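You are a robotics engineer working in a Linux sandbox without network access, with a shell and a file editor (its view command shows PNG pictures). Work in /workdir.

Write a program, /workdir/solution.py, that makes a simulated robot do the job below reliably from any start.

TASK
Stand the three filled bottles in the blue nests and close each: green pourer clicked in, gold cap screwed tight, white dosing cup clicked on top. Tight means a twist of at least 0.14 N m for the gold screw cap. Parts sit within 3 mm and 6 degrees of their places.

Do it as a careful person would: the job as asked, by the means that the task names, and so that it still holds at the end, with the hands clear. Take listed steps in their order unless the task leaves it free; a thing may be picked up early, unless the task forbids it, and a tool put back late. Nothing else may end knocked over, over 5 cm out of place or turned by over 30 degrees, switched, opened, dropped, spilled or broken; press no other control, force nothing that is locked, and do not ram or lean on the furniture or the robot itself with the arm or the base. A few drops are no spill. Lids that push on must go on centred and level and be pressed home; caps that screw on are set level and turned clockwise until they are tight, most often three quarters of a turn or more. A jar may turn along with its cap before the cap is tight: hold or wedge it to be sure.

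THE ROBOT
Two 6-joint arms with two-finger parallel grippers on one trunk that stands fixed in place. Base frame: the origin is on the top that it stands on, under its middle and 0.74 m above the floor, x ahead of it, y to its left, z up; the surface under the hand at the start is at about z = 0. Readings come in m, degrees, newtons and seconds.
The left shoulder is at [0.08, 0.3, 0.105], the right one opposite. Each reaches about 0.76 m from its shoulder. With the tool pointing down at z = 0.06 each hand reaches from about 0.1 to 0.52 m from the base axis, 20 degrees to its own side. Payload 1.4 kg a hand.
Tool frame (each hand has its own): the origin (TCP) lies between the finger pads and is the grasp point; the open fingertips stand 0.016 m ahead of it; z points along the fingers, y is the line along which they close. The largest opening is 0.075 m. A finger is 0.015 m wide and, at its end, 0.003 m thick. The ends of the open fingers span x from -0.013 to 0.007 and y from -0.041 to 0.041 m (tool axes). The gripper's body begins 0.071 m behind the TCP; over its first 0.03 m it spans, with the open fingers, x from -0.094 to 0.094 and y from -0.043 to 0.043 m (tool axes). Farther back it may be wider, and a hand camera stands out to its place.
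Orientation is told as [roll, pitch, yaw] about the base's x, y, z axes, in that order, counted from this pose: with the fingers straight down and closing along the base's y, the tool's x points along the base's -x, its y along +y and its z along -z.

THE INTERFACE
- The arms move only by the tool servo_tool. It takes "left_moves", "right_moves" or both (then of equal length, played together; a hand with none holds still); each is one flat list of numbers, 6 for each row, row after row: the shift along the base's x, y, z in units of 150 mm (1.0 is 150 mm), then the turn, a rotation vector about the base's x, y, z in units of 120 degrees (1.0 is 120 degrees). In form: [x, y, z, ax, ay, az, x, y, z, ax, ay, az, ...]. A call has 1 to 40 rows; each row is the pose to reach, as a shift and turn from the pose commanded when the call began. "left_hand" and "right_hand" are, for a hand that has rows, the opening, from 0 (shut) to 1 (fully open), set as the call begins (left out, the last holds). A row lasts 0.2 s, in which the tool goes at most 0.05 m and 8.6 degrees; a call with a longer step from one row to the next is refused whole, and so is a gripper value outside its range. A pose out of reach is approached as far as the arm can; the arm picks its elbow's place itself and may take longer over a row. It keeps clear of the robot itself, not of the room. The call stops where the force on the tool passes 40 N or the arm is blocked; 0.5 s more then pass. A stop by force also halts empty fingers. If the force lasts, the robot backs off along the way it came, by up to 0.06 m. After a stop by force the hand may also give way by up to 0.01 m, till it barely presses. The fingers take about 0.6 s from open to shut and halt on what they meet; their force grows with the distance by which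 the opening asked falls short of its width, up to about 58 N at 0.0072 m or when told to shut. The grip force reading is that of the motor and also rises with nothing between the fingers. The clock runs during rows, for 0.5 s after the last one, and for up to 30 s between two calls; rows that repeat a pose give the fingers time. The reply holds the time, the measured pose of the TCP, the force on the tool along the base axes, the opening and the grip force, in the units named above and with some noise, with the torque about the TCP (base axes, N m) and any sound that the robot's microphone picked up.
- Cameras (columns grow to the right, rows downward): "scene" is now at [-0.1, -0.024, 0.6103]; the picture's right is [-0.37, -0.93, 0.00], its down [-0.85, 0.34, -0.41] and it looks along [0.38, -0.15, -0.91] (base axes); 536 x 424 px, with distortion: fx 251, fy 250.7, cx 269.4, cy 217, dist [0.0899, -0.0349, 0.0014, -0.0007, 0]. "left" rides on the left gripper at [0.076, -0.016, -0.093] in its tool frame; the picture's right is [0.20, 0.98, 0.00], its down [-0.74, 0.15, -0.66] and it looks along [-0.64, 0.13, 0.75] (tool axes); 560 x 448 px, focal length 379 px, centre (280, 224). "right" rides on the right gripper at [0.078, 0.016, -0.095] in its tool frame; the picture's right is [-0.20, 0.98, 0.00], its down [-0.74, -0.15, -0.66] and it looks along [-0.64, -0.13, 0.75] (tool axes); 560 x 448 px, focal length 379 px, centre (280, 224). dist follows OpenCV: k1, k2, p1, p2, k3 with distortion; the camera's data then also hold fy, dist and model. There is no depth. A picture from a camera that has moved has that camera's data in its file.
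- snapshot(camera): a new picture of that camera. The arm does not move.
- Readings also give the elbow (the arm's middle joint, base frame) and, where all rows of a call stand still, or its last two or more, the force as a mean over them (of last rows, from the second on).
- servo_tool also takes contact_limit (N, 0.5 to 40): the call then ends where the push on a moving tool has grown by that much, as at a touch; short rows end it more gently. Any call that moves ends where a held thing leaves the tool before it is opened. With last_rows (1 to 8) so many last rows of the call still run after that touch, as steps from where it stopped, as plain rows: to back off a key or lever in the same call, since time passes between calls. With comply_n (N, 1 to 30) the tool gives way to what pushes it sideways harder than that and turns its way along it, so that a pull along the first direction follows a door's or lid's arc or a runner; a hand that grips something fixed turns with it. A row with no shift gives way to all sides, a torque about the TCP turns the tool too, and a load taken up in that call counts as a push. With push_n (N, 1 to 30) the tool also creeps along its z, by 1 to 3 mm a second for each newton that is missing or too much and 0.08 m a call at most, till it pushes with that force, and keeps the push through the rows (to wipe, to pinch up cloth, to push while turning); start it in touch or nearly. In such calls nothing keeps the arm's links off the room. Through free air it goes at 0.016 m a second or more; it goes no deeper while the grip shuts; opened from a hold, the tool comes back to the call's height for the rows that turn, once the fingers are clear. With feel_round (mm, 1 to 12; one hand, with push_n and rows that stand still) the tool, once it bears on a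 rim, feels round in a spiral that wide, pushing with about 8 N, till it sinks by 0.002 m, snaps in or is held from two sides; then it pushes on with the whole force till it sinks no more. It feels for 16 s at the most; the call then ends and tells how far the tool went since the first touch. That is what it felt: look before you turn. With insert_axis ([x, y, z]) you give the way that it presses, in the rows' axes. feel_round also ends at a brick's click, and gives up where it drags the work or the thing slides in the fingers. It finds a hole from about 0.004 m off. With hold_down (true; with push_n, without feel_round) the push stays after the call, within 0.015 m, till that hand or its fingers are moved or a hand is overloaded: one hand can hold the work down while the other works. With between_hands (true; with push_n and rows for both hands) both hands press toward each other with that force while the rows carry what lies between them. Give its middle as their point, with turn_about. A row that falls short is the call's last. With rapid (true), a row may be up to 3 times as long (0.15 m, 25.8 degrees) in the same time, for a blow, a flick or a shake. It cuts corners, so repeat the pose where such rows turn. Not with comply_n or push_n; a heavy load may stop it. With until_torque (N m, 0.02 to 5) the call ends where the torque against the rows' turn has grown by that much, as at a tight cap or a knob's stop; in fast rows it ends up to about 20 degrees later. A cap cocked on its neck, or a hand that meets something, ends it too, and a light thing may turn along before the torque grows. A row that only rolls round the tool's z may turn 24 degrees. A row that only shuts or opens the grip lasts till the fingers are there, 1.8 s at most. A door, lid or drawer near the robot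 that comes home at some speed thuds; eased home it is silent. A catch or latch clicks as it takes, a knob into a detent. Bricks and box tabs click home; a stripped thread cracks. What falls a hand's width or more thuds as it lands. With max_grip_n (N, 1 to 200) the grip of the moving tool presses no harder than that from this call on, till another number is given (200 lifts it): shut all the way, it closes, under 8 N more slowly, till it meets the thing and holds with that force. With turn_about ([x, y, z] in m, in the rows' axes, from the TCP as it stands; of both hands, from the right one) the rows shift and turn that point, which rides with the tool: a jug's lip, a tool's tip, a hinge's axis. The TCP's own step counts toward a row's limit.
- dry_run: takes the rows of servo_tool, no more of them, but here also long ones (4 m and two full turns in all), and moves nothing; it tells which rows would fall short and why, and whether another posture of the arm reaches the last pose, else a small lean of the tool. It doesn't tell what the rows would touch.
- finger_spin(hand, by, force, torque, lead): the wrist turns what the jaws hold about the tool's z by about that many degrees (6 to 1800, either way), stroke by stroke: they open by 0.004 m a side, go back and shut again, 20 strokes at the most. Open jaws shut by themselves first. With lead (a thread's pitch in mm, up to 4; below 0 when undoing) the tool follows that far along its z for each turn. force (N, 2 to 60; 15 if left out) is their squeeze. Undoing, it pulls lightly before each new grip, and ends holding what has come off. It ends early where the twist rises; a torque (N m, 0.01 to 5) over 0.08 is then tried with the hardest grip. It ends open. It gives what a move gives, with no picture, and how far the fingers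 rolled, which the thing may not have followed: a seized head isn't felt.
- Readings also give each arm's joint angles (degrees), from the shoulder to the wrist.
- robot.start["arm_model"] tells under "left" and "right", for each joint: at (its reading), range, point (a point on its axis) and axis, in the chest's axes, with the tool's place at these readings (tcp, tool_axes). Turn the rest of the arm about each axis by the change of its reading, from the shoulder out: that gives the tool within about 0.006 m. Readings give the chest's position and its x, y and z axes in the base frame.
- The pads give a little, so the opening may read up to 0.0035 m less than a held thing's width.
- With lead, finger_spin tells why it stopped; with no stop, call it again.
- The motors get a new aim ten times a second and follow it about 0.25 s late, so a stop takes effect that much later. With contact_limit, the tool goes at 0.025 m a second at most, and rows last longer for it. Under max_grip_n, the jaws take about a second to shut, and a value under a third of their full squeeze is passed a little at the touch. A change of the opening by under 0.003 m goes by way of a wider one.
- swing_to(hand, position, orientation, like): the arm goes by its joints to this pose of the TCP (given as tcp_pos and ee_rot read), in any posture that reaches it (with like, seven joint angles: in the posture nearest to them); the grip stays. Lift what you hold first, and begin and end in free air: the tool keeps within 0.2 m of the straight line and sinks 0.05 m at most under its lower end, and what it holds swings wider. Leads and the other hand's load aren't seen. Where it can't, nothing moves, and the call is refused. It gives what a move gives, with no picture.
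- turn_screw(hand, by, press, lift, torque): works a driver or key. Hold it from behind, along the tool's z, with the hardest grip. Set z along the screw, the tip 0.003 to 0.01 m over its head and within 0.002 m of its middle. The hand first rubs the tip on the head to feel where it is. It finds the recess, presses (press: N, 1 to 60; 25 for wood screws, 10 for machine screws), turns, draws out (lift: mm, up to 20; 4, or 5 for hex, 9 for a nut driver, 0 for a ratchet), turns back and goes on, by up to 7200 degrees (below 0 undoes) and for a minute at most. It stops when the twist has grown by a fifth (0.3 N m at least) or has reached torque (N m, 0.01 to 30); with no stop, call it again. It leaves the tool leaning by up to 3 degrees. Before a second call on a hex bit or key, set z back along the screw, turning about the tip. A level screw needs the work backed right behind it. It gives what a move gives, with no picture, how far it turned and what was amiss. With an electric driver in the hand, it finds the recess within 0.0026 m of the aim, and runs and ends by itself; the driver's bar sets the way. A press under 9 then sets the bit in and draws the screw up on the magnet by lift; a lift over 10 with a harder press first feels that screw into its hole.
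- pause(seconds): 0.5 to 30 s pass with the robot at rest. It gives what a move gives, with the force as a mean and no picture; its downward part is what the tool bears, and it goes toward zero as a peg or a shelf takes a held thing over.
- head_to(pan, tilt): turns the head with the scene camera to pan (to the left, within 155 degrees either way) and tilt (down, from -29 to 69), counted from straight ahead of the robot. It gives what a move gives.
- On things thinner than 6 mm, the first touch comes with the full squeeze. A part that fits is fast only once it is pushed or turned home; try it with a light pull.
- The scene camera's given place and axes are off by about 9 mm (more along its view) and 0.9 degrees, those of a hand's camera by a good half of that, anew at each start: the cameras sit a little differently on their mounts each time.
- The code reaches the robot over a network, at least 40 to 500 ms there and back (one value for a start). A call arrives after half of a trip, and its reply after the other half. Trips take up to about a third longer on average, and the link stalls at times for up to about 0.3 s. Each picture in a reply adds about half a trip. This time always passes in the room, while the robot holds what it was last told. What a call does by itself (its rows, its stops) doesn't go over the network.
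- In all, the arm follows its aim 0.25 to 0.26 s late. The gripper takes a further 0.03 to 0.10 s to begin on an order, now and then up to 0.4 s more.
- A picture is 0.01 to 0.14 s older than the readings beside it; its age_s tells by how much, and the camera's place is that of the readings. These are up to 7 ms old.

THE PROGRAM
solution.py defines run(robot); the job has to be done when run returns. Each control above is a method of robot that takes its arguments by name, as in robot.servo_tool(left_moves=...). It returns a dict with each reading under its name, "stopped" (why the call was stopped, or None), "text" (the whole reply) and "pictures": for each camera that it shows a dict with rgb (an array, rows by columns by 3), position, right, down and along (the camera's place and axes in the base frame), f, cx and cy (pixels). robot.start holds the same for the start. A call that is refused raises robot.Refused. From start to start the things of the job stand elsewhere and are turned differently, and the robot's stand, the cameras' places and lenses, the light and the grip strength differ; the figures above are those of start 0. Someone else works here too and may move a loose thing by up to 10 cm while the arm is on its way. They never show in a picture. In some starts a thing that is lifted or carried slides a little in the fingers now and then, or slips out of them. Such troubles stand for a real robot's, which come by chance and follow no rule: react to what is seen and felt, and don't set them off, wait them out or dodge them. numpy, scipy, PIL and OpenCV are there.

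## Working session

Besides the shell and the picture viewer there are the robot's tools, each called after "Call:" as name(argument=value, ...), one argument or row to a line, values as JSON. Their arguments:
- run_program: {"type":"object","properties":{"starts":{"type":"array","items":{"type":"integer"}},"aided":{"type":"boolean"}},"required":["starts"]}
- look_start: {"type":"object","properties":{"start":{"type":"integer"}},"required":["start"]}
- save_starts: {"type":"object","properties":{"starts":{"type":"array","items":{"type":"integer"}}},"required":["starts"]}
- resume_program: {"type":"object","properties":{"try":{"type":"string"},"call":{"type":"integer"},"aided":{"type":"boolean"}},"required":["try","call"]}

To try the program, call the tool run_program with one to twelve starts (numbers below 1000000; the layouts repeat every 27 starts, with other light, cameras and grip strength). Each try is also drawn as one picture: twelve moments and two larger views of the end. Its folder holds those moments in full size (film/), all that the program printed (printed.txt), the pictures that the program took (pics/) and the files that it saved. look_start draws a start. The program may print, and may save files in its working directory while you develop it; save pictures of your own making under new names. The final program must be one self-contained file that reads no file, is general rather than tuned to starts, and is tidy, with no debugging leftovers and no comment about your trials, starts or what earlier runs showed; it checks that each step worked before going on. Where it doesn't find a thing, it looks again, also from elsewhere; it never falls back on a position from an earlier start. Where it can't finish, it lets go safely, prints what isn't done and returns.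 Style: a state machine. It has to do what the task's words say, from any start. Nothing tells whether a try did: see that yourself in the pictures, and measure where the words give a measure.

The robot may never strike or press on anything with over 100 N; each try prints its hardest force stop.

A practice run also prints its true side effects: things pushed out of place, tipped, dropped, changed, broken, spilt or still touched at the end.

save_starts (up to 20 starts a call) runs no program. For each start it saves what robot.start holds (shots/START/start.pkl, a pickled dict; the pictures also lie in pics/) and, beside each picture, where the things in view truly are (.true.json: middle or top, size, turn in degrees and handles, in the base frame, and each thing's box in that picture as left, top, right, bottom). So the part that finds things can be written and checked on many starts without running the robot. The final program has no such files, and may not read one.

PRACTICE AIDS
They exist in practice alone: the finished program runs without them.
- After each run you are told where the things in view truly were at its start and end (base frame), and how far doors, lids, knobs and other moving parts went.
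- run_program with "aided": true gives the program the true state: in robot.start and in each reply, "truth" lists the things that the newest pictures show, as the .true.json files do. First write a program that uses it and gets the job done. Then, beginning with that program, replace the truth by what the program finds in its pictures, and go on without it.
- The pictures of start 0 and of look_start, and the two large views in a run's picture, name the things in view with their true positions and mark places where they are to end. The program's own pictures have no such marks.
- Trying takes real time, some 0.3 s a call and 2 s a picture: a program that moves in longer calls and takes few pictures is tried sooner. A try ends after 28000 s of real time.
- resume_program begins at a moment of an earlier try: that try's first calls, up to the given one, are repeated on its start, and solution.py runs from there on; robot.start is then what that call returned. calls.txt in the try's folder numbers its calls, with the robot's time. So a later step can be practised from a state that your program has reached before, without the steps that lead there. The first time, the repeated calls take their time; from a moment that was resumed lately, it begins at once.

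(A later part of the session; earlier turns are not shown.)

View /workdir/dev/m2.png

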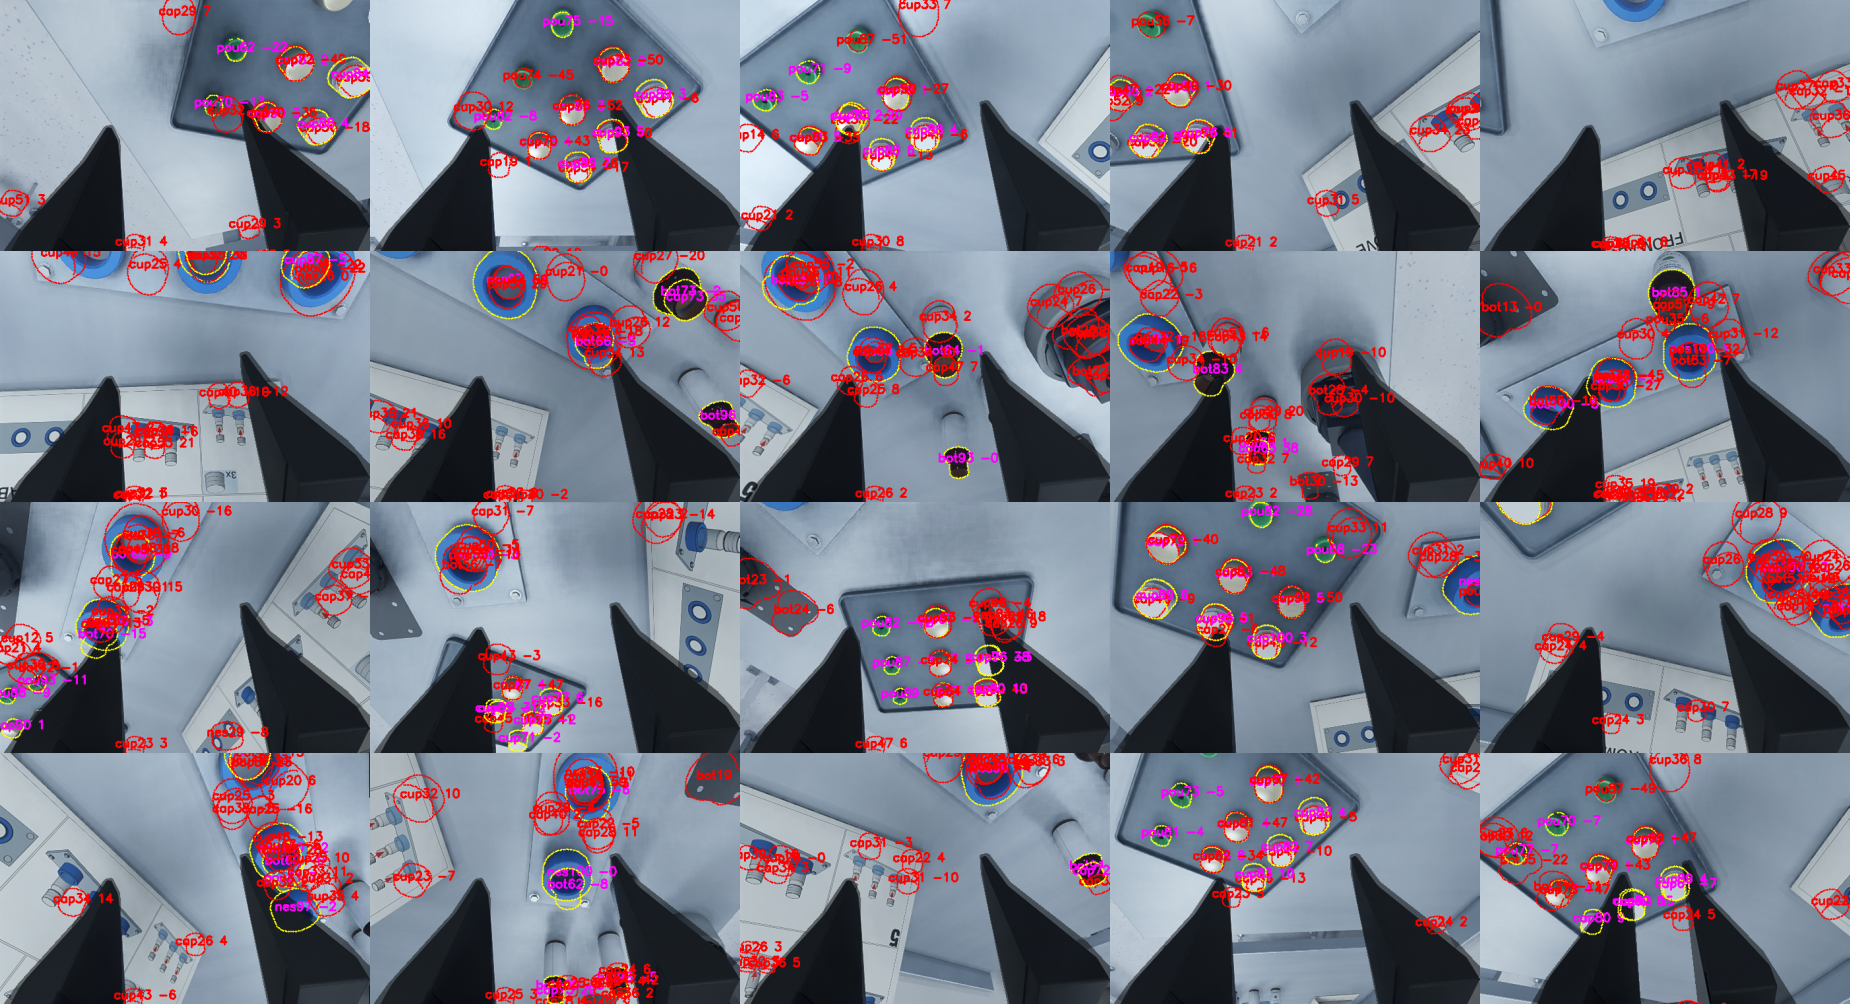

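```bash
cd /workdir; ls; ls src dev runs; cat src/p1_kin.py
```

```text
dev
pics
runs
shots
solution.py
src
start0
dev:
__pycache__
c1.py
c2.pkl
c2.py
c3.py
c4.py
d1.py
d2.py
e1.py
e2.py
e3.py
e4.py
e5.py
e6.py
e7.py
e8.py
e9.py
f1.py
k0.py
k1.py
lib0.py
lib1.py
m0.png
m1.png
m2.png
mont.py
rec.py
s0.png
t1.py
th0.pkl
top.py
v1.py
v2.py
v3.py
vis0.py

runs:
003_start8
005_start0
006_start0
007_start0
008_start0
009_start0
010_start0
011_start0
012_start0
013_start0
014_start0
015_start0
016_start0
017_start0
018_start15
018_start25
019_start1
019_start16
019_start20
019_start22
019_start26
019_start3
019_start5
019_start8

src:
__pycache__
p1_kin.py
p2_vision.py
p3_calib.py
"""Stand three bottles in their nests and close each with pourer, screw cap and dosing cup."""
import cv2
import numpy as np
from scipy.spatial.transform import Rotation

rad, deg, norm = np.radians, np.degrees, np.linalg.norm
UP = np.array([0.0, 0.0, 1.0])


# ---------------------------------------------------------------- arm geometry
# Joint vectors are (azimuth, shoulder, elbow, wrist pitch, wrist yaw, roll), alike for both arms.

TOOL_DOWN = np.diag([-1.0, 1.0, -1.0])
SHOULDER, UPPER_ARM, FOREARM, WRIST_LINK = (0.02, 0.105), 0.264, (0.245, 0.06), 0.074
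WRIST_TO_TCP = np.array([0.044, 0.0, 0.1662])
JOINT_LOW, JOINT_HIGH = rad([-145, -86, -86, -176, -86, -115]), rad([145, 116, 83, -3, 86, 115])
JOINT_STIFFNESS = np.array([80.0, 80.0, 80.0, 10.0, 10.0, 10.0])


def turn(vector):
    return Rotation.from_rotvec(vector).as_matrix()


def turn_between(new, old):
    return Rotation.from_matrix(new @ np.swapaxes(old, -1, -2)).as_rotvec()


def about(axis, angle):
    """Rotation matrices about base axis 0, 1 or 2, for any array of angles."""
    angle = np.asarray(angle, float)
    i, j = (axis + 1) % 3, (axis + 2) % 3
    out = np.zeros(angle.shape + (3, 3))
    out[..., axis, axis] = 1
    out[..., i, i] = out[..., j, j] = np.cos(angle)
    out[..., j, i] = np.sin(angle)
    out[..., i, j] = -np.sin(angle)
    return out


def tool_down(yaw, pitch=0.0):
    """Fingers down; a negative pitch swings the tips away from the hand camera."""
    return about(2, yaw) @ about(1, pitch) @ TOOL_DOWN


def apply(rot, vector):
    return (rot @ np.asarray(vector, float)[..., None])[..., 0]


def unit(vector):
    return vector / norm(vector, axis=-1, keepdims=True)


def wrap(angle):
    return (angle + np.pi) % (2 * np.pi) - np.pi


class Chain:
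    """Kinematics of one arm; all methods take single poses or arrays of them."""

    def __init__(self, hand):
        self.side = 1 if hand == "left" else -1
        self.base = np.array([0.06, 0.3 * self.side, 0.0])

    def links(self, q):
        """Shoulder, elbow, wrist pitch joint, wrist centre, and the frames of the links after them."""
        swing = about(2, q[..., 0])
        frames = [swing @ about(1, q[..., 1:n].sum(-1)) for n in (2, 3, 4)]
        frames.append(frames[2] @ about(0, q[..., 4]) @ about(2, q[..., 5]) @ TOOL_DOWN)
        points = [self.base + swing @ [SHOULDER[0], 0, SHOULDER[1]]]
        for frame, link in zip(frames, ([0, 0, UPPER_ARM], [FOREARM[0], 0, FOREARM[1]], [0, 0, -WRIST_LINK])):
            points.append(points[-1] + frame @ link)
        return points, frames

    def pose(self, q):
        points, frames = self.links(q)
        return points[3] + frames[3] @ WRIST_TO_TCP, frames[3]

    def joints(self, position, rot):
        """Inverse kinematics; NaN where the arm is too short."""
        wrist = position - rot @ WRIST_TO_TCP - self.base
        azimuth = np.arctan2(wrist[..., 1], wrist[..., 0])
        local = about(2, -azimuth) @ rot @ TOOL_DOWN
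        pitch = np.arctan2(local[..., 0, 2], local[..., 2, 2])
        yaw = -np.arcsin(np.clip(local[..., 1, 2], -1, 1))
        roll = np.arctan2(local[..., 1, 0], local[..., 1, 1])
        out = np.hypot(wrist[..., 0], wrist[..., 1]) + WRIST_LINK * np.sin(pitch) - SHOULDER[0]
        up = wrist[..., 2] + WRIST_LINK * np.cos(pitch) - SHOULDER[1]
        fore = np.hypot(*FOREARM)
        cosine = (out ** 2 + up ** 2 - UPPER_ARM ** 2 - fore ** 2) / (2 * UPPER_ARM * fore)
        bend = np.arccos(np.where(np.abs(cosine) <= 1, cosine, np.nan))
        shoulder = np.arctan2(out, up) - np.arctan2(fore * np.sin(bend), UPPER_ARM + fore * np.cos(bend))
        elbow = bend - np.arctan2(*FOREARM)
        return np.stack([azimuth, shoulder, elbow, pitch - shoulder - elbow, yaw, roll], -1)

    def jacobian(self, q):
        """Rows: the TCP's shift and turn for a unit turn of each joint."""
        points, frames = self.links(q)
        tcp = points[3] + frames[3] @ WRIST_TO_TCP
        axes = np.array([UP] + [frames[0][:, 1]] * 3 + [frames[2][:, 0], -frames[3][:, 2]])
        return np.c_[np.cross(axes, tcp - np.array([self.base] + points + points[3:])), axes]

    def polar(self, radius, azimuth, height):
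        return self.base + [radius * np.cos(azimuth), radius * np.sin(azimuth), height]

    def bearing(self, point):
        offset = np.asarray(point)[..., :2] - self.base[:2]
        return norm(offset, axis=-1), np.arctan2(offset[..., 1], offset[..., 0])


def within_limits(q):
    return np.all((q >= JOINT_LOW) & (q <= JOINT_HIGH), axis=-1)
```

```bash
cd /workdir; cat src/p2_vision.py; cat src/p3_calib.py
```

```text
from p1_kin import *  # build: drop


# ---------------------------------------------------------------- the things

class Shape:
    """A turned part. Profiles are (radius, height) in mm: convex pieces give its outline, rims the
    creases inside it, and core the stretch by whose colour it is first noticed."""

    def __init__(self, height, radius, pieces, core, contrast, rims=(), floor=0.0):
        self.height, self.radius, self.floor = height * 1e-3, radius * 1e-3, floor * 1e-3
        self.pieces = [np.array(piece) * 1e-3 for piece in pieces]
        self.rims = [np.array(rim) * 1e-3 for rim in rims]
        self.core, self.contrast = np.array(core) * 1e-3, contrast
        self.middle = self.core[:, 1].mean()


SHAPES = {
    "nest": Shape(32, 28, [[(28.1, 6.8), (28.1, 31.6), (27.6, 32.2)]], [(28, 7), (28, 32)], 0.16),
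    "bottle": Shape(93, 17.6, [[(11.5, 75), (11.5, 92.6)], [(17.5, 65.4), (16.7, 68.8), (15.1, 71.8), (11.2, 75)]],
                    [(17.5, 66), (11.5, 93)], 0.45),
    "pourer": Shape(18, 10.6, [[(10.6, 8.7), (10.4, 17.4), (10, 17.7)], [(7.8, 0), (8.75, 1.5), (8.8, 9)]],
                    [(9, 1), (10.5, 18)], 0.12, floor=4),
    "cap": Shape(24, 14, [[(14.0, 1.5), (13.8, 22.7), (12.8, 23.4)]], [(14, 1), (13.7, 23)], 0.05, floor=4),
    "cup": Shape(26, 17.6, [[(18, 0.2), (17.5, 2), (16.9, 24.5), (16, 25.4)]], [(16.7, 24.9), (16.7, 25)], 0.15,
                 rims=[(16.5, 25.0)], floor=4),
}
CIRCLE = np.stack([np.cos(np.arange(64) * np.pi / 32), np.sin(np.arange(64) * np.pi / 32)], -1)

# The gripper in tool axes; finger points count y from the pad's face.
FINGERTIP = np.array([6.7, 1.4, 16.0]) * 1e-3
FINGER = [np.array(piece) * 1e-3 for piece in (
    [(6.7, 0, 16), (6.7, 3, 16), (-4, 0, 16), (-4, 3, 16), (8.2, 7, -12), (8.2, 0, -12), (-20, 0, -12)],
    [(8.2, 7, -12), (8.2, 0, -12), (-20, 0, -12), (8, 22.5, -48.7), (8, 27, -72), (9, 0, -72), (-55, 0, -72)])]


def axes_round(axis):
    first = unit(np.cross(axis, [1.0, 0, 0] if abs(axis[0]) < 0.8 else [0, 1.0, 0]))
    return np.stack([first, np.cross(axis, first), axis])


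class Picture:
    """One hand camera picture. Points are in the camera's axes unless said otherwise."""

    def __init__(self, data):
        self.rgb = data["rgb"].astype(np.float32)
        self.focal, self.centre = data["f"], np.array([data["cx"], data["cy"]])
        self.size = np.array(self.rgb.shape[1::-1])
        self.hidden = np.zeros(self.rgb.shape[:2], np.uint8)
        self._tints = None

    def project(self, points):
        return points[..., :2] / np.maximum(points[..., 2:], 1e-3) * self.focal + self.centre

    def rays(self, pixels):
        flat = (np.asarray(pixels, float) - self.centre) / self.focal
        return np.concatenate([flat, np.ones_like(flat[..., :1])], -1)

    def sample(self, image, pixels):
        grid = (pixels - 0.5).astype(np.float32)
        return cv2.remap(image, grid[..., 0], grid[..., 1], cv2.INTER_LINEAR, borderMode=cv2.BORDER_REPLICATE)

    def shows(self, pixels, hidden=None):
        inside = np.all((pixels > 2) & (pixels < self.size - 2), -1)
        index = np.clip(pixels, 0, self.size - 1).astype(int)
        return inside & ((self.hidden if hidden is None else hidden)[index[..., 1], index[..., 0]] == 0)

    def covered(self, bodies, margin=2):
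        """The hidden mask with the convex hulls of some sets of points added."""
        mask = np.zeros_like(self.hidden)
        for points in bodies:
            hull = cv2.convexHull(np.clip(self.project(points) - 0.5, -4e3, 4e3).astype(np.float32))
            cv2.fillConvexPoly(mask, np.round(hull * 8).astype(np.int32), 1, shift=3)
        disc = cv2.getStructuringElement(cv2.MORPH_ELLIPSE, (2 * margin + 1,) * 2)
        return self.hidden | cv2.dilate(mask, disc)

    def tint(self, kind):
        """An image that is high on things of this kind, with the bench's grey taken as neutral."""
        if self._tints is None:
            pixels = self.rgb[::4, ::4][self.hidden[::4, ::4] == 0]
            level = pixels.mean(1)
            plain = (level >= np.median(level)) & (np.ptp(pixels, axis=1) < 0.45 * level)
            grey = np.median(pixels[plain] if plain.sum() > 50 else pixels, 0)
            red, green, blue = cv2.split(cv2.GaussianBlur(self.rgb, (0, 0), 0.8) / grey.astype(np.float32))
            total = red + green + blue + 0.3
            self._tints = {
                "nest": (blue - np.maximum(red, 0.8 * green)) * 1.5 / total,
                "pourer": (green - np.maximum(red, blue)) * 2 / total,
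                "cap": (np.minimum(red, green) - blue) * 2 / total,
                "bottle": -np.log(blue + 0.12) + 3 * np.clip((red - green) / total, -0.1, 0.1),
                "cup": np.log(np.minimum(np.minimum(red, green), blue) + 0.1),
            }
        return self._tints[kind]

    def edges(self, pixels, normals, reach, hidden):
        """Distance along each normal to the nearest strong edge, and that edge's strength."""
        steps = np.arange(-reach - 1, reach + 1.01, 0.5)
        along = normals[:, None, ::-1] * [-1, 1]
        line = pixels[:, None] + steps[:, None] * normals[:, None]
        profile = sum(self.sample(self.rgb, line + k * along) for k in (-1, 0, 1)) / 3
        slope, steps = norm(profile[:, 2:] - profile[:, :-2], axis=2), steps[1:-1]
        rows = np.arange(len(slope))
        peak = np.argmax((slope * np.exp(-0.5 * (steps / (0.9 * reach)) ** 2))[:, 1:-1], 1) + 1
        for _ in range(2):
            uphill = (slope[rows, peak + 1] > slope[rows, peak]) * 1 - (slope[rows, peak - 1] > slope[rows, peak])
            peak = np.clip(peak + uphill, 1, len(steps) - 2)
        before, best, after = (slope[rows, peak + k] for k in (-1, 0, 1))
        offset = steps[peak] + 0.25 * np.clip((before - after) / np.minimum(before - 2 * best + after, -1e-6), -2, 2)
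        return offset, best * (best > 3.5) * self.shows(pixels + offset[:, None] * normals, hidden)


def solid(piece, foot, axis):
    """Points on a turned profile that stands at foot."""
    rings = np.concatenate([np.c_[CIRCLE * radius, np.full(len(CIRCLE), z)] for radius, z in piece])
    return foot + rings @ axes_round(axis)


def outline(picture, shape, foot, axis):
    """Points, about 2.5 pixels apart, where the shape shows an edge, with their normals in the picture."""
    loops = []
    for piece in shape.pieces + [rim[None] for rim in shape.rims]:
        corners = solid(piece, foot, axis)
        corners = corners[cv2.convexHull(picture.project(corners).astype(np.float32), returnPoints=False)[:, 0]]
        pixels = picture.project(corners)
        sides = np.roll(pixels, -1, 0) - pixels
        lengths = norm(sides, axis=1) + 1e-9
        normals = sides[:, ::-1] * [1, -1] / lengths[:, None]
        normals *= np.sign(np.sum(normals * (pixels - pixels.mean(0))))
        ends = np.r_[0, np.cumsum(lengths)]
        marks = np.linspace(0, ends[-1], int(np.clip(ends[-1] / 2.5, 20, 160)), endpoint=False)
        side = np.searchsorted(ends, marks, "right") - 1
        share = ((marks - ends[side]) / lengths[side])[:, None]
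        points = corners[side] * (1 - share) + np.roll(corners, -1, 0)[side] * share
        loops.append((points, normals[side], normals, np.sum(pixels * normals, 1)))
    kept = []
    for i, (points, normals, _, _) in enumerate(loops):
        outside = [(picture.project(points) @ other[2].T - other[3]).max(1) for other in loops[:len(shape.pieces)]]
        if i < len(shape.pieces):
            keep = np.all([gap > (j < i) for j, gap in enumerate(outside) if j != i] + [points[:, 2] > 0], 0)
        else:
            keep = outside[0] < -3
        kept.append((points[keep], normals[keep]))
    return np.concatenate([k[0] for k in kept]), np.concatenate([k[1] for k in kept])


class Fit:
    """A shape fitted to the edges in a picture: its foot, how well that is known, and how well it matches."""

    def __init__(self, picture, shape, foot, axis, hidden=None, prior=None, reaches=(6, 4, 2.5, 2)):
        prior = np.eye(3) / 0.03 ** 2 if prior is None else prior
        self.foot, self.axis, self.match, self.seen = foot.copy(), axis, 0.0, 0.0
        self.information = np.zeros((3, 3))
        for reach in reaches:
            points, normals = outline(picture, shape, self.foot, axis)
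            if len(points) < 8 or self.foot[2] < 0.04:
                self.match = 0.0
                return
            pixels = picture.project(points)
            offset, strength = picture.edges(pixels, normals, reach, hidden)
            slopes = np.c_[normals, -np.sum(normals * points[:, :2] / points[:, 2:], 1)] * picture.focal / points[:, 2:]
            shift = np.zeros(3)
            for scale in (reach / 2, reach / 4, reach / 4):
                weight = np.minimum(strength / 15, 1) / (1 + ((offset - slopes @ shift) / scale) ** 2) ** 2
                self.information = slopes.T @ (slopes * weight[:, None])
                shift = np.linalg.solve(self.information + prior, slopes.T @ (weight * offset) + prior @ (foot - self.foot))
            self.foot = self.foot + shift
            visible = picture.shows(pixels, hidden)
            self.seen = visible.mean()
            self.match = np.sum((np.abs(offset - slopes @ shift) < 0.8) & (strength > 0)) / max(visible.sum(), 1)


def notice(picture, kind, up, height, floor):
    """Rough feet of upright things of one kind on a level plane, best first, found by their colour.

    up is the vertical in camera axes and height the camera's height; floor is that of the plane."""
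    shape, tint = SHAPES[kind], picture.tint(kind)
    level = axes_round(up)
    pixels = np.stack(np.meshgrid(np.arange(1.5, picture.size[0], 3), np.arange(1.5, picture.size[1], 3)), -1).reshape(-1, 2)
    busy = cv2.dilate(tint, np.ones((9, 9))) - cv2.blur(tint, (101, 101))
    rays = picture.rays(pixels)
    fall = -rays @ up
    keep = (fall > 0.3) & (picture.sample(busy, pixels[None])[0] > 0.4 * shape.contrast if len(pixels) < 32000 else True)
    drop = height - floor - shape.middle
    middles = (rays[keep] * (drop / fall[keep])[:, None]) @ level[:2].T
    if drop < 0.03 or not len(middles):
        return []
    spokes = CIRCLE[::3]
    scales = drop / (height - floor - shape.core[:, 1])
    extent = middles @ spokes.T * scales[:, None, None] + (shape.core[:, 0] * scales)[:, None, None]
    ring = extent.argmax(0)
    centres, radii = middles[:, None] * scales[ring][..., None], (shape.core[:, 0] * scales)[ring][..., None]
    inner, outer = (picture.project((centres + radii * k * spokes) @ level[:2] - drop * up) for k in (0.78, 1.25))
    visible = picture.shows(inner) & picture.shows(outer)
    step = np.clip((picture.sample(tint, inner) - picture.sample(tint, outer)) / shape.contrast, -1, 1)
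    score = np.sum(step * visible, 1) / np.maximum(visible.sum(1), 0.7 * len(spokes))
    score += 0.05 * np.mean(visible * np.abs(step), 1)
    feet = []
    while len(feet) < 8 and score.max() > 0.5:
        best = middles[score.argmax()]
        near = norm(middles - best, axis=1) < 1.5 * shape.radius
        top = near & (score > score.max() - 0.05)
        feet.append(middles[top].mean(0) @ level[:2] - (height - floor) * up)
        score[near] = 0
    return feet


def find_fingertip(grey, guess):
    """The topmost point of the dark finger near a guessed pixel, or None."""
    left, top = np.maximum(np.round(guess).astype(int) - 50, 0)
    window = cv2.resize(cv2.GaussianBlur(grey, (0, 0), 0.7)[top:top + 120, left:left + 100], None, fx=4, fy=4)
    dark = window < (np.percentile(window, 4) + np.percentile(window, 70)) / 2
    count, labels = cv2.connectedComponents(dark.astype(np.uint8))
    if count < 2 or not labels[-1].any():
        return None
    rows, columns = np.nonzero(labels == np.bincount(labels[-1])[1:].argmax() + 1)
    if rows.min() == 0:
        return None
    return np.array([(columns[rows < rows.min() + 10].mean() + 0.5) / 4 + left, rows.min() / 4 + top])
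from p2_vision import *  # build: drop


# ---------------------------------------------------------------- calibration and map

def camera_pose(data):
    left, _, right = np.linalg.svd(np.stack([data["right"], data["down"], data["along"]], 1))
    return np.array(data["position"], float), left @ right


def read_pose(reply, hand):
    rot = Rotation.from_euler("xyz", reply[hand + "_ee_rot"], degrees=True).as_matrix()
    return np.array(reply[hand + "_tcp_pos"], float), rot @ TOOL_DOWN


class Calibration:
    """How the true hand and its camera differ from what the motors report.

    Values: six joint offsets, four sags under gravity, the camera's turn and shift on its mount, and the
    arm's height over the bench."""

    SPREAD = np.r_[rad([0.05, 2, 2, 2, 2, 2]), rad([1, 1, 1, 1]), rad([0.7] * 3), [0.005] * 3, 0.002]

    def __init__(self, chain, hand, start):
        self.chain = chain
        tcp, tool = read_pose(start, hand)
        place, axes = camera_pose(start["pictures"][hand])
        self.given_place, self.given_axes = tool.T @ (place - tcp), tool.T @ axes
        self.values = np.zeros(len(self.SPREAD))
        self.tips = []

    def joints_of(self, data):
        """The joint readings at which a picture was taken."""
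        place, axes = camera_pose(data)
        tool = axes @ self.given_axes.T
        return self.chain.joints(place - tool @ self.given_place, tool)

    def mount(self, values=None):
        values = self.values if values is None else values
        return self.given_place + values[13:16], turn(values[10:13]) @ self.given_axes

    def error(self, q, values=None):
        values = self.values if values is None else values
        upper, fore, hand = np.sin(q[..., 1]), np.cos(q[..., 1:3].sum(-1)) - 0.8, np.sin(q[..., 1:4].sum(-1))
        error = np.zeros_like(q) + values[:6]
        error[..., 1] += values[6] * upper + values[7] * fore
        error[..., 2] += values[8] * fore
        error[..., 3] += values[9] * hand
        return error

    def tool(self, q, values=None):
        values = self.values if values is None else values
        tcp, rot = self.chain.pose(q + self.error(q, values))
        return tcp + UP * values[16], rot

    def camera(self, q, values=None):
        (tcp, rot), (place, axes) = self.tool(q, values), self.mount(values)
        return tcp + rot @ place, rot @ axes

    def joints_for(self, tcp, rot):
        """The joint readings at which the hand truly has this pose."""
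        true = self.chain.joints(tcp - UP * self.values[16], rot)
        return true - self.error(true - self.error(true))

    def to_camera(self, points, values=None):
        place, axes = self.mount(values)
        return (points - place) @ axes

    def tip_errors(self, values):
        """How far, in units of their noise, the fingertips are seen from where they should be."""
        if not self.tips:
            return np.zeros(0)
        points = self.to_camera(np.array([point for point, _ in self.tips]), values)
        return ((points[:, :2] / points[:, 2:] - [ray[:2] for _, ray in self.tips]) / 0.0008).ravel()

    def adjust(self, sightings, feet, floors):
        """Fit the values and the things' feet to sightings, each (joints, point, root of information, thing)."""
        q, seen, roots, which = (np.array(column) for column in zip(*sightings))
        count, rows = len(self.values), np.arange(len(which))

        def errors(values):
            place, axes = self.camera(q, values)
            whiten = roots @ np.swapaxes(axes, 1, 2)
            return apply(whiten, feet[which] - place) - apply(roots, seen), whiten

        for _ in range(6):
            error, whiten = errors(self.values)
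            tips = self.tip_errors(self.values)
            nudged = self.values + 1e-6 * np.eye(count)
            slopes = np.zeros((len(which), 3, count + feet.size))
            slopes[..., :count] = np.stack([(errors(values)[0] - error) / 1e-6 for values in nudged], -1)
            for axis in range(3):
                slopes[rows, :, count + 3 * which + axis] = whiten[..., axis]
            weight = 1 / np.sqrt(1 + np.sum(error ** 2, 1) / 9)
            slopes = (slopes * weight[:, None, None]).reshape(-1, slopes.shape[-1])
            tip_slopes = np.stack([(self.tip_errors(values) - tips) / 1e-6 for values in nudged], -1)
            lift = feet[:, 2] - floors
            firmness = np.r_[self.SPREAD ** -2, np.c_[np.ones((len(feet), 2)), 1 / (0.0004 ** 2 + lift ** 2 / 2)].ravel()]
            normal = slopes.T @ slopes + np.diag(firmness)
            pull = slopes.T @ (error * weight[:, None]).ravel() + firmness * np.r_[self.values, np.outer(lift, UP).ravel()]
            normal[:count, :count] += tip_slopes.T @ tip_slopes
            pull[:count] += tip_slopes.T @ tips
            step = np.linalg.solve(normal, -pull)
            self.values = self.values + step[:count]
            feet = feet + step[count:].reshape(-1, 3)
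        return feet, norm(errors(self.values)[0], axis=1)
```

```bash
cd /workdir; cat dev/rec.py dev/e9.py dev/v3.py dev/mont.py
```

```text
"""Practice-only recorder: wraps the robot, logs calls and replies (pictures stay in pics/)."""
import pickle,copy,json,glob,os,cv2,numpy as np
def strip(d):
    d=dict(d);d['pictures']={c:{k:v for k,v in p.items() if k!='rgb'} for c,p in d.get('pictures',{}).items()};return d
class Rec:
    def __init__(s,robot): s._r=robot;s.start=robot.start;s.Refused=robot.Refused;s.log=[('start',{},strip(robot.start))]
    def __getattr__(s,n):
        def f(**kw):
            try: d=getattr(s._r,n)(**kw)
            except s.Refused as e: s.log.append((n,kw,dict(refused=str(e),pictures={})));raise
            s.log.append((n,kw,strip(d)));return d
        return f
    def dump(s): pickle.dump(s.log,open('rec.pkl','wb'))
def load(run):
    run='/workdir/runs/'+os.path.basename(run.rstrip('/'));L=pickle.load(open(run+'/rec.pkl','rb'))
    F={c:iter(sorted(glob.glob(f'{run}/pics/*_{c}.png'),key=lambda f:int(os.path.basename(f).split('_')[0]))) for c in('left','right','scene')}
    for n,kw,d in L:
        for c,p in d['pictures'].items(): p['file']=next(F[c],None)
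    return L
def rgb(p): return cv2.imread(p['file'])[...,::-1].copy()
def things(d):
    t=d.get('truth') or [];return t['things'] if isinstance(t,dict) else t
import sys;sys.path[:0]=['/workdir/dev','/workdir/src']
from p1_kin import *
from rec import Rec
class Arm:
    def __init__(s,r,h):
        s.r=r;s.h=h;s.c=Chain(h);s.take(r.start);s.cp,s.cR=s.p,s.R
    def take(s,d):
        s.p=np.array(d[s.h+'_tcp_pos']);s.R=Rotation.from_euler('xyz',d[s.h+'_ee_rot'],degrees=True).as_matrix()@TOOL_DOWN
    def flat(s,P,R): return np.c_[(P-s.cp)/.15,turn_between(R,s.cR)/rad(120)].ravel().tolist()
    def go(s,p,R,**kw):
        q0,q1=s.c.joints(s.cp,s.cR),s.c.joints(p,R);assert within_limits(q1),deg(q1)
        n=2
        while 1:
            P,Q=s.c.pose(q0+np.linspace(0,1,n+1)[:,None]*(q1-q0))
            if norm(np.diff(P,axis=0),axis=1).max()<.035 and norm(turn_between(Q[1:],Q[:-1]),axis=1).max()<rad(8):break
            n+=1
        i=list(range(1,n+1))+[n];d=s.r.servo_tool(**{s.h+'_moves':s.flat(P[i],Q[i])},**kw);s.cp,s.cR=p,R;s.take(d)
        if d['stopped'] or 'reach' in d['text']:print(s.h,deg(q1).round(),d['stopped'],[l for l in d['text'].split('\n') if 'reach' in l])
    def at(s,r,az,z,psi=0,pitch=0,**kw): s.go(s.c.polar(r,rad(az),z),tool_down(rad(az+psi),rad(pitch)),**kw)
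def choose(p):
    h=cv2.cvtColor(p['rgb'],cv2.COLOR_RGB2HSV);m=(h[...,0]>97)&(h[...,0]<116)&(h[...,1]>150)&(h[...,2]>90)
    v,u=np.nonzero(m);d=np.c_[(u-p['cx'])/p['f'],(v-p['cy'])/p['f'],np.ones(len(u))]@np.array([p['right'],p['down'],p['along']]);P=p['position']+d*((.025-p['position'][2])/d[:,2:])
    return max(('right','left'),key=lambda h:np.sum(Chain(h).bearing(P)[0]<.28))
def run(robot):
    robot=Rec(robot);h=choose(robot.start['pictures']['scene']);a=Arm(robot,h);b=Arm(robot,'left' if h=='right' else 'right')
    for x in(a,b): x.at(.19,deg(x.c.bearing(x.p)[1]),.165)
    b.at(.19,75*b.c.side,.165);b.at(.3,75*b.c.side,.15);g=-a.c.side
    views=[(.19,az,.165,0,0) for az in np.linspace(-95,95,9)]+[(.21,az,.16,-80,0) for az in (70,35,0,-35)]+[(.21,az,.16,80,0) for az in (-70,-35,0,35)]+[(.21,35,.19,20,-15),(.21,-50,.19,-20,-15)]
    for r,az,z,psi,pitch in views:
        a.at(r,az*g,z,psi*g,pitch);robot.snapshot(camera=h)
    a.at(.19,-50*g,.165,**{h+'_hand':.45});robot.pause(seconds=.5);robot.snapshot(camera=h)
    robot.dump()
import sys,time;sys.path[:0]=['/workdir/src']
from p3_calib import *
from rec import *
np.set_printoptions(precision=2,suppress=True,linewidth=170)
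WORD=dict(bottle='amber',pourer='pourer',cap='gold',cup='dosing')
def fingers(cal,op): return [cal.to_camera((p+[0,op/2,0])*[1,s,1]) for p in FINGER for s in(1,-1)]
def prep(run):
    L=load(run);S=[d for n,kw,d in L if n=='snapshot'];h=list(S[0]['pictures'])[0];cal=Calibration(Chain(h),h,L[0][2])
    P=[]
    for d in S:
        p=d['pictures'][h];p['rgb']=rgb(p);x=Picture(p);x.q=cal.joints_of(p);x.truth=things(d);P.append(x)
    grey=np.median([x.rgb.mean(2) for x in P[:-1]],0)
    for s in(1,-1):
        pt=(FINGERTIP+[0,.0375,0])*[1,s,1];t=find_fingertip(grey,P[0].project(cal.to_camera(pt)));cal.tips.append((pt,P[0].rays(t)))
    from scipy.optimize import least_squares
    cal.values=least_squares(lambda v:np.r_[cal.tip_errors(v),v/cal.SPREAD],cal.values,x_scale=cal.SPREAD).x
    op=[d[h+'_opening'] for n,kw,d in L if n=='pause'][-1]
    for x in P: x.hidden=x.covered(fingers(cal,op if x is P[-1] else .075),3);x.hidden[400:]=1
    T={}
    for n,kw,d in L:
        for t in things(d):
            for k,w in WORD.items():
                if w in t['name']:T[tuple(t['centre'])]=k
    return cal,P,T,op
def detect(cal,x):
    c,R=cal.camera(x.q);up=R[2];out=[]
    for k,sh in SHAPES.items():
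        for f in notice(x,k,up,c[2],sh.floor):
            ft=Fit(x,sh,f,up);out.append((k,ft,c+R@ft.foot,c+R@f))
    return out
if __name__=='__main__':
  tiles=[]
  for run in sys.argv[1:]:
    cal,P,T,op=prep(run);t0=time.time()
    for i,x in enumerate(P):
        im=x.rgb.astype(np.uint8);im[x.hidden>0]//=2
        for k,ft,W,W0 in detect(cal,x):
            good=ft.match>.6 and abs(W[2]-SHAPES[k].floor)<.035
            pts,_=outline(x,SHAPES[k],ft.foot,ft.axis);uv=x.project(pts)
            for u in uv: cv2.circle(im,tuple(u.astype(int)),1,(255,255,0) if good else (255,0,0),-1)
            cv2.putText(im,f'{k[:3]}{ft.match*100:.0f} {W[2]*1e3:.0f}',tuple(uv.mean(0).astype(int)-[30,0]),0,.6,(255,0,255) if good else (255,0,0),2)
        tiles.append(cv2.resize(im[:380],None,fx=.66,fy=.66,interpolation=cv2.INTER_AREA))
    print(run,time.time()-t0,deg(cal.values[10:13]),cal.values[13:16]*1e3)
  cv2.imwrite('m2.png',np.vstack([np.hstack(tiles[i:i+5]) for i in range(0,len(tiles),5)])[...,::-1])
import sys,glob,cv2,numpy as np
# mont.py out cols scale files...
out,cols,sc=sys.argv[1],int(sys.argv[2]),float(sys.argv[3]);ims=[]
for f in sys.argv[4:]:
    i=cv2.imread(f);i=cv2.resize(i,(int(560*sc),int(448*sc)),interpolation=cv2.INTER_AREA if sc<1 else cv2.INTER_CUBIC)
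    cv2.putText(i,f.split('/')[-1][:-4],(4,14),0,.5,(0,0,255),1);ims.append(i)
while len(ims)%cols: ims.append(ims[0]*0)
cv2.imwrite(out,np.vstack([np.hstack(ims[i:i+cols]) for i in range(0,len(ims),cols)]))
```

```bash
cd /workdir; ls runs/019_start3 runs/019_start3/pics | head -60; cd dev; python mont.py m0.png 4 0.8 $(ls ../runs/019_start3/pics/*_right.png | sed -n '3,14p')
```

```text
runs/019_start3:
calls.txt
film
film.png
pics
printed.txt
rec.pkl
solution.py

runs/019_start3/pics:
000_left.json
000_left.png
000_right.json
000_right.png
000_scene.json
000_scene.png
008_right.json
008_right.png
010_right.json
010_right.png
013_right.json
013_right.png
015_right.json
015_right.png
017_right.json
017_right.png
020_right.json
020_right.png
022_right.json
022_right.png
025_right.json
025_right.png
027_right.json
027_right.png
030_right.json
030_right.png
032_right.json
032_right.png
035_right.json
035_right.png
037_right.json
037_right.png
040_right.json
040_right.png
042_right.json
042_right.png
045_right.json
045_right.png
047_right.json
047_right.png
050_right.json
050_right.png
052_right.json
052_right.png
056_right.json
056_right.png
```

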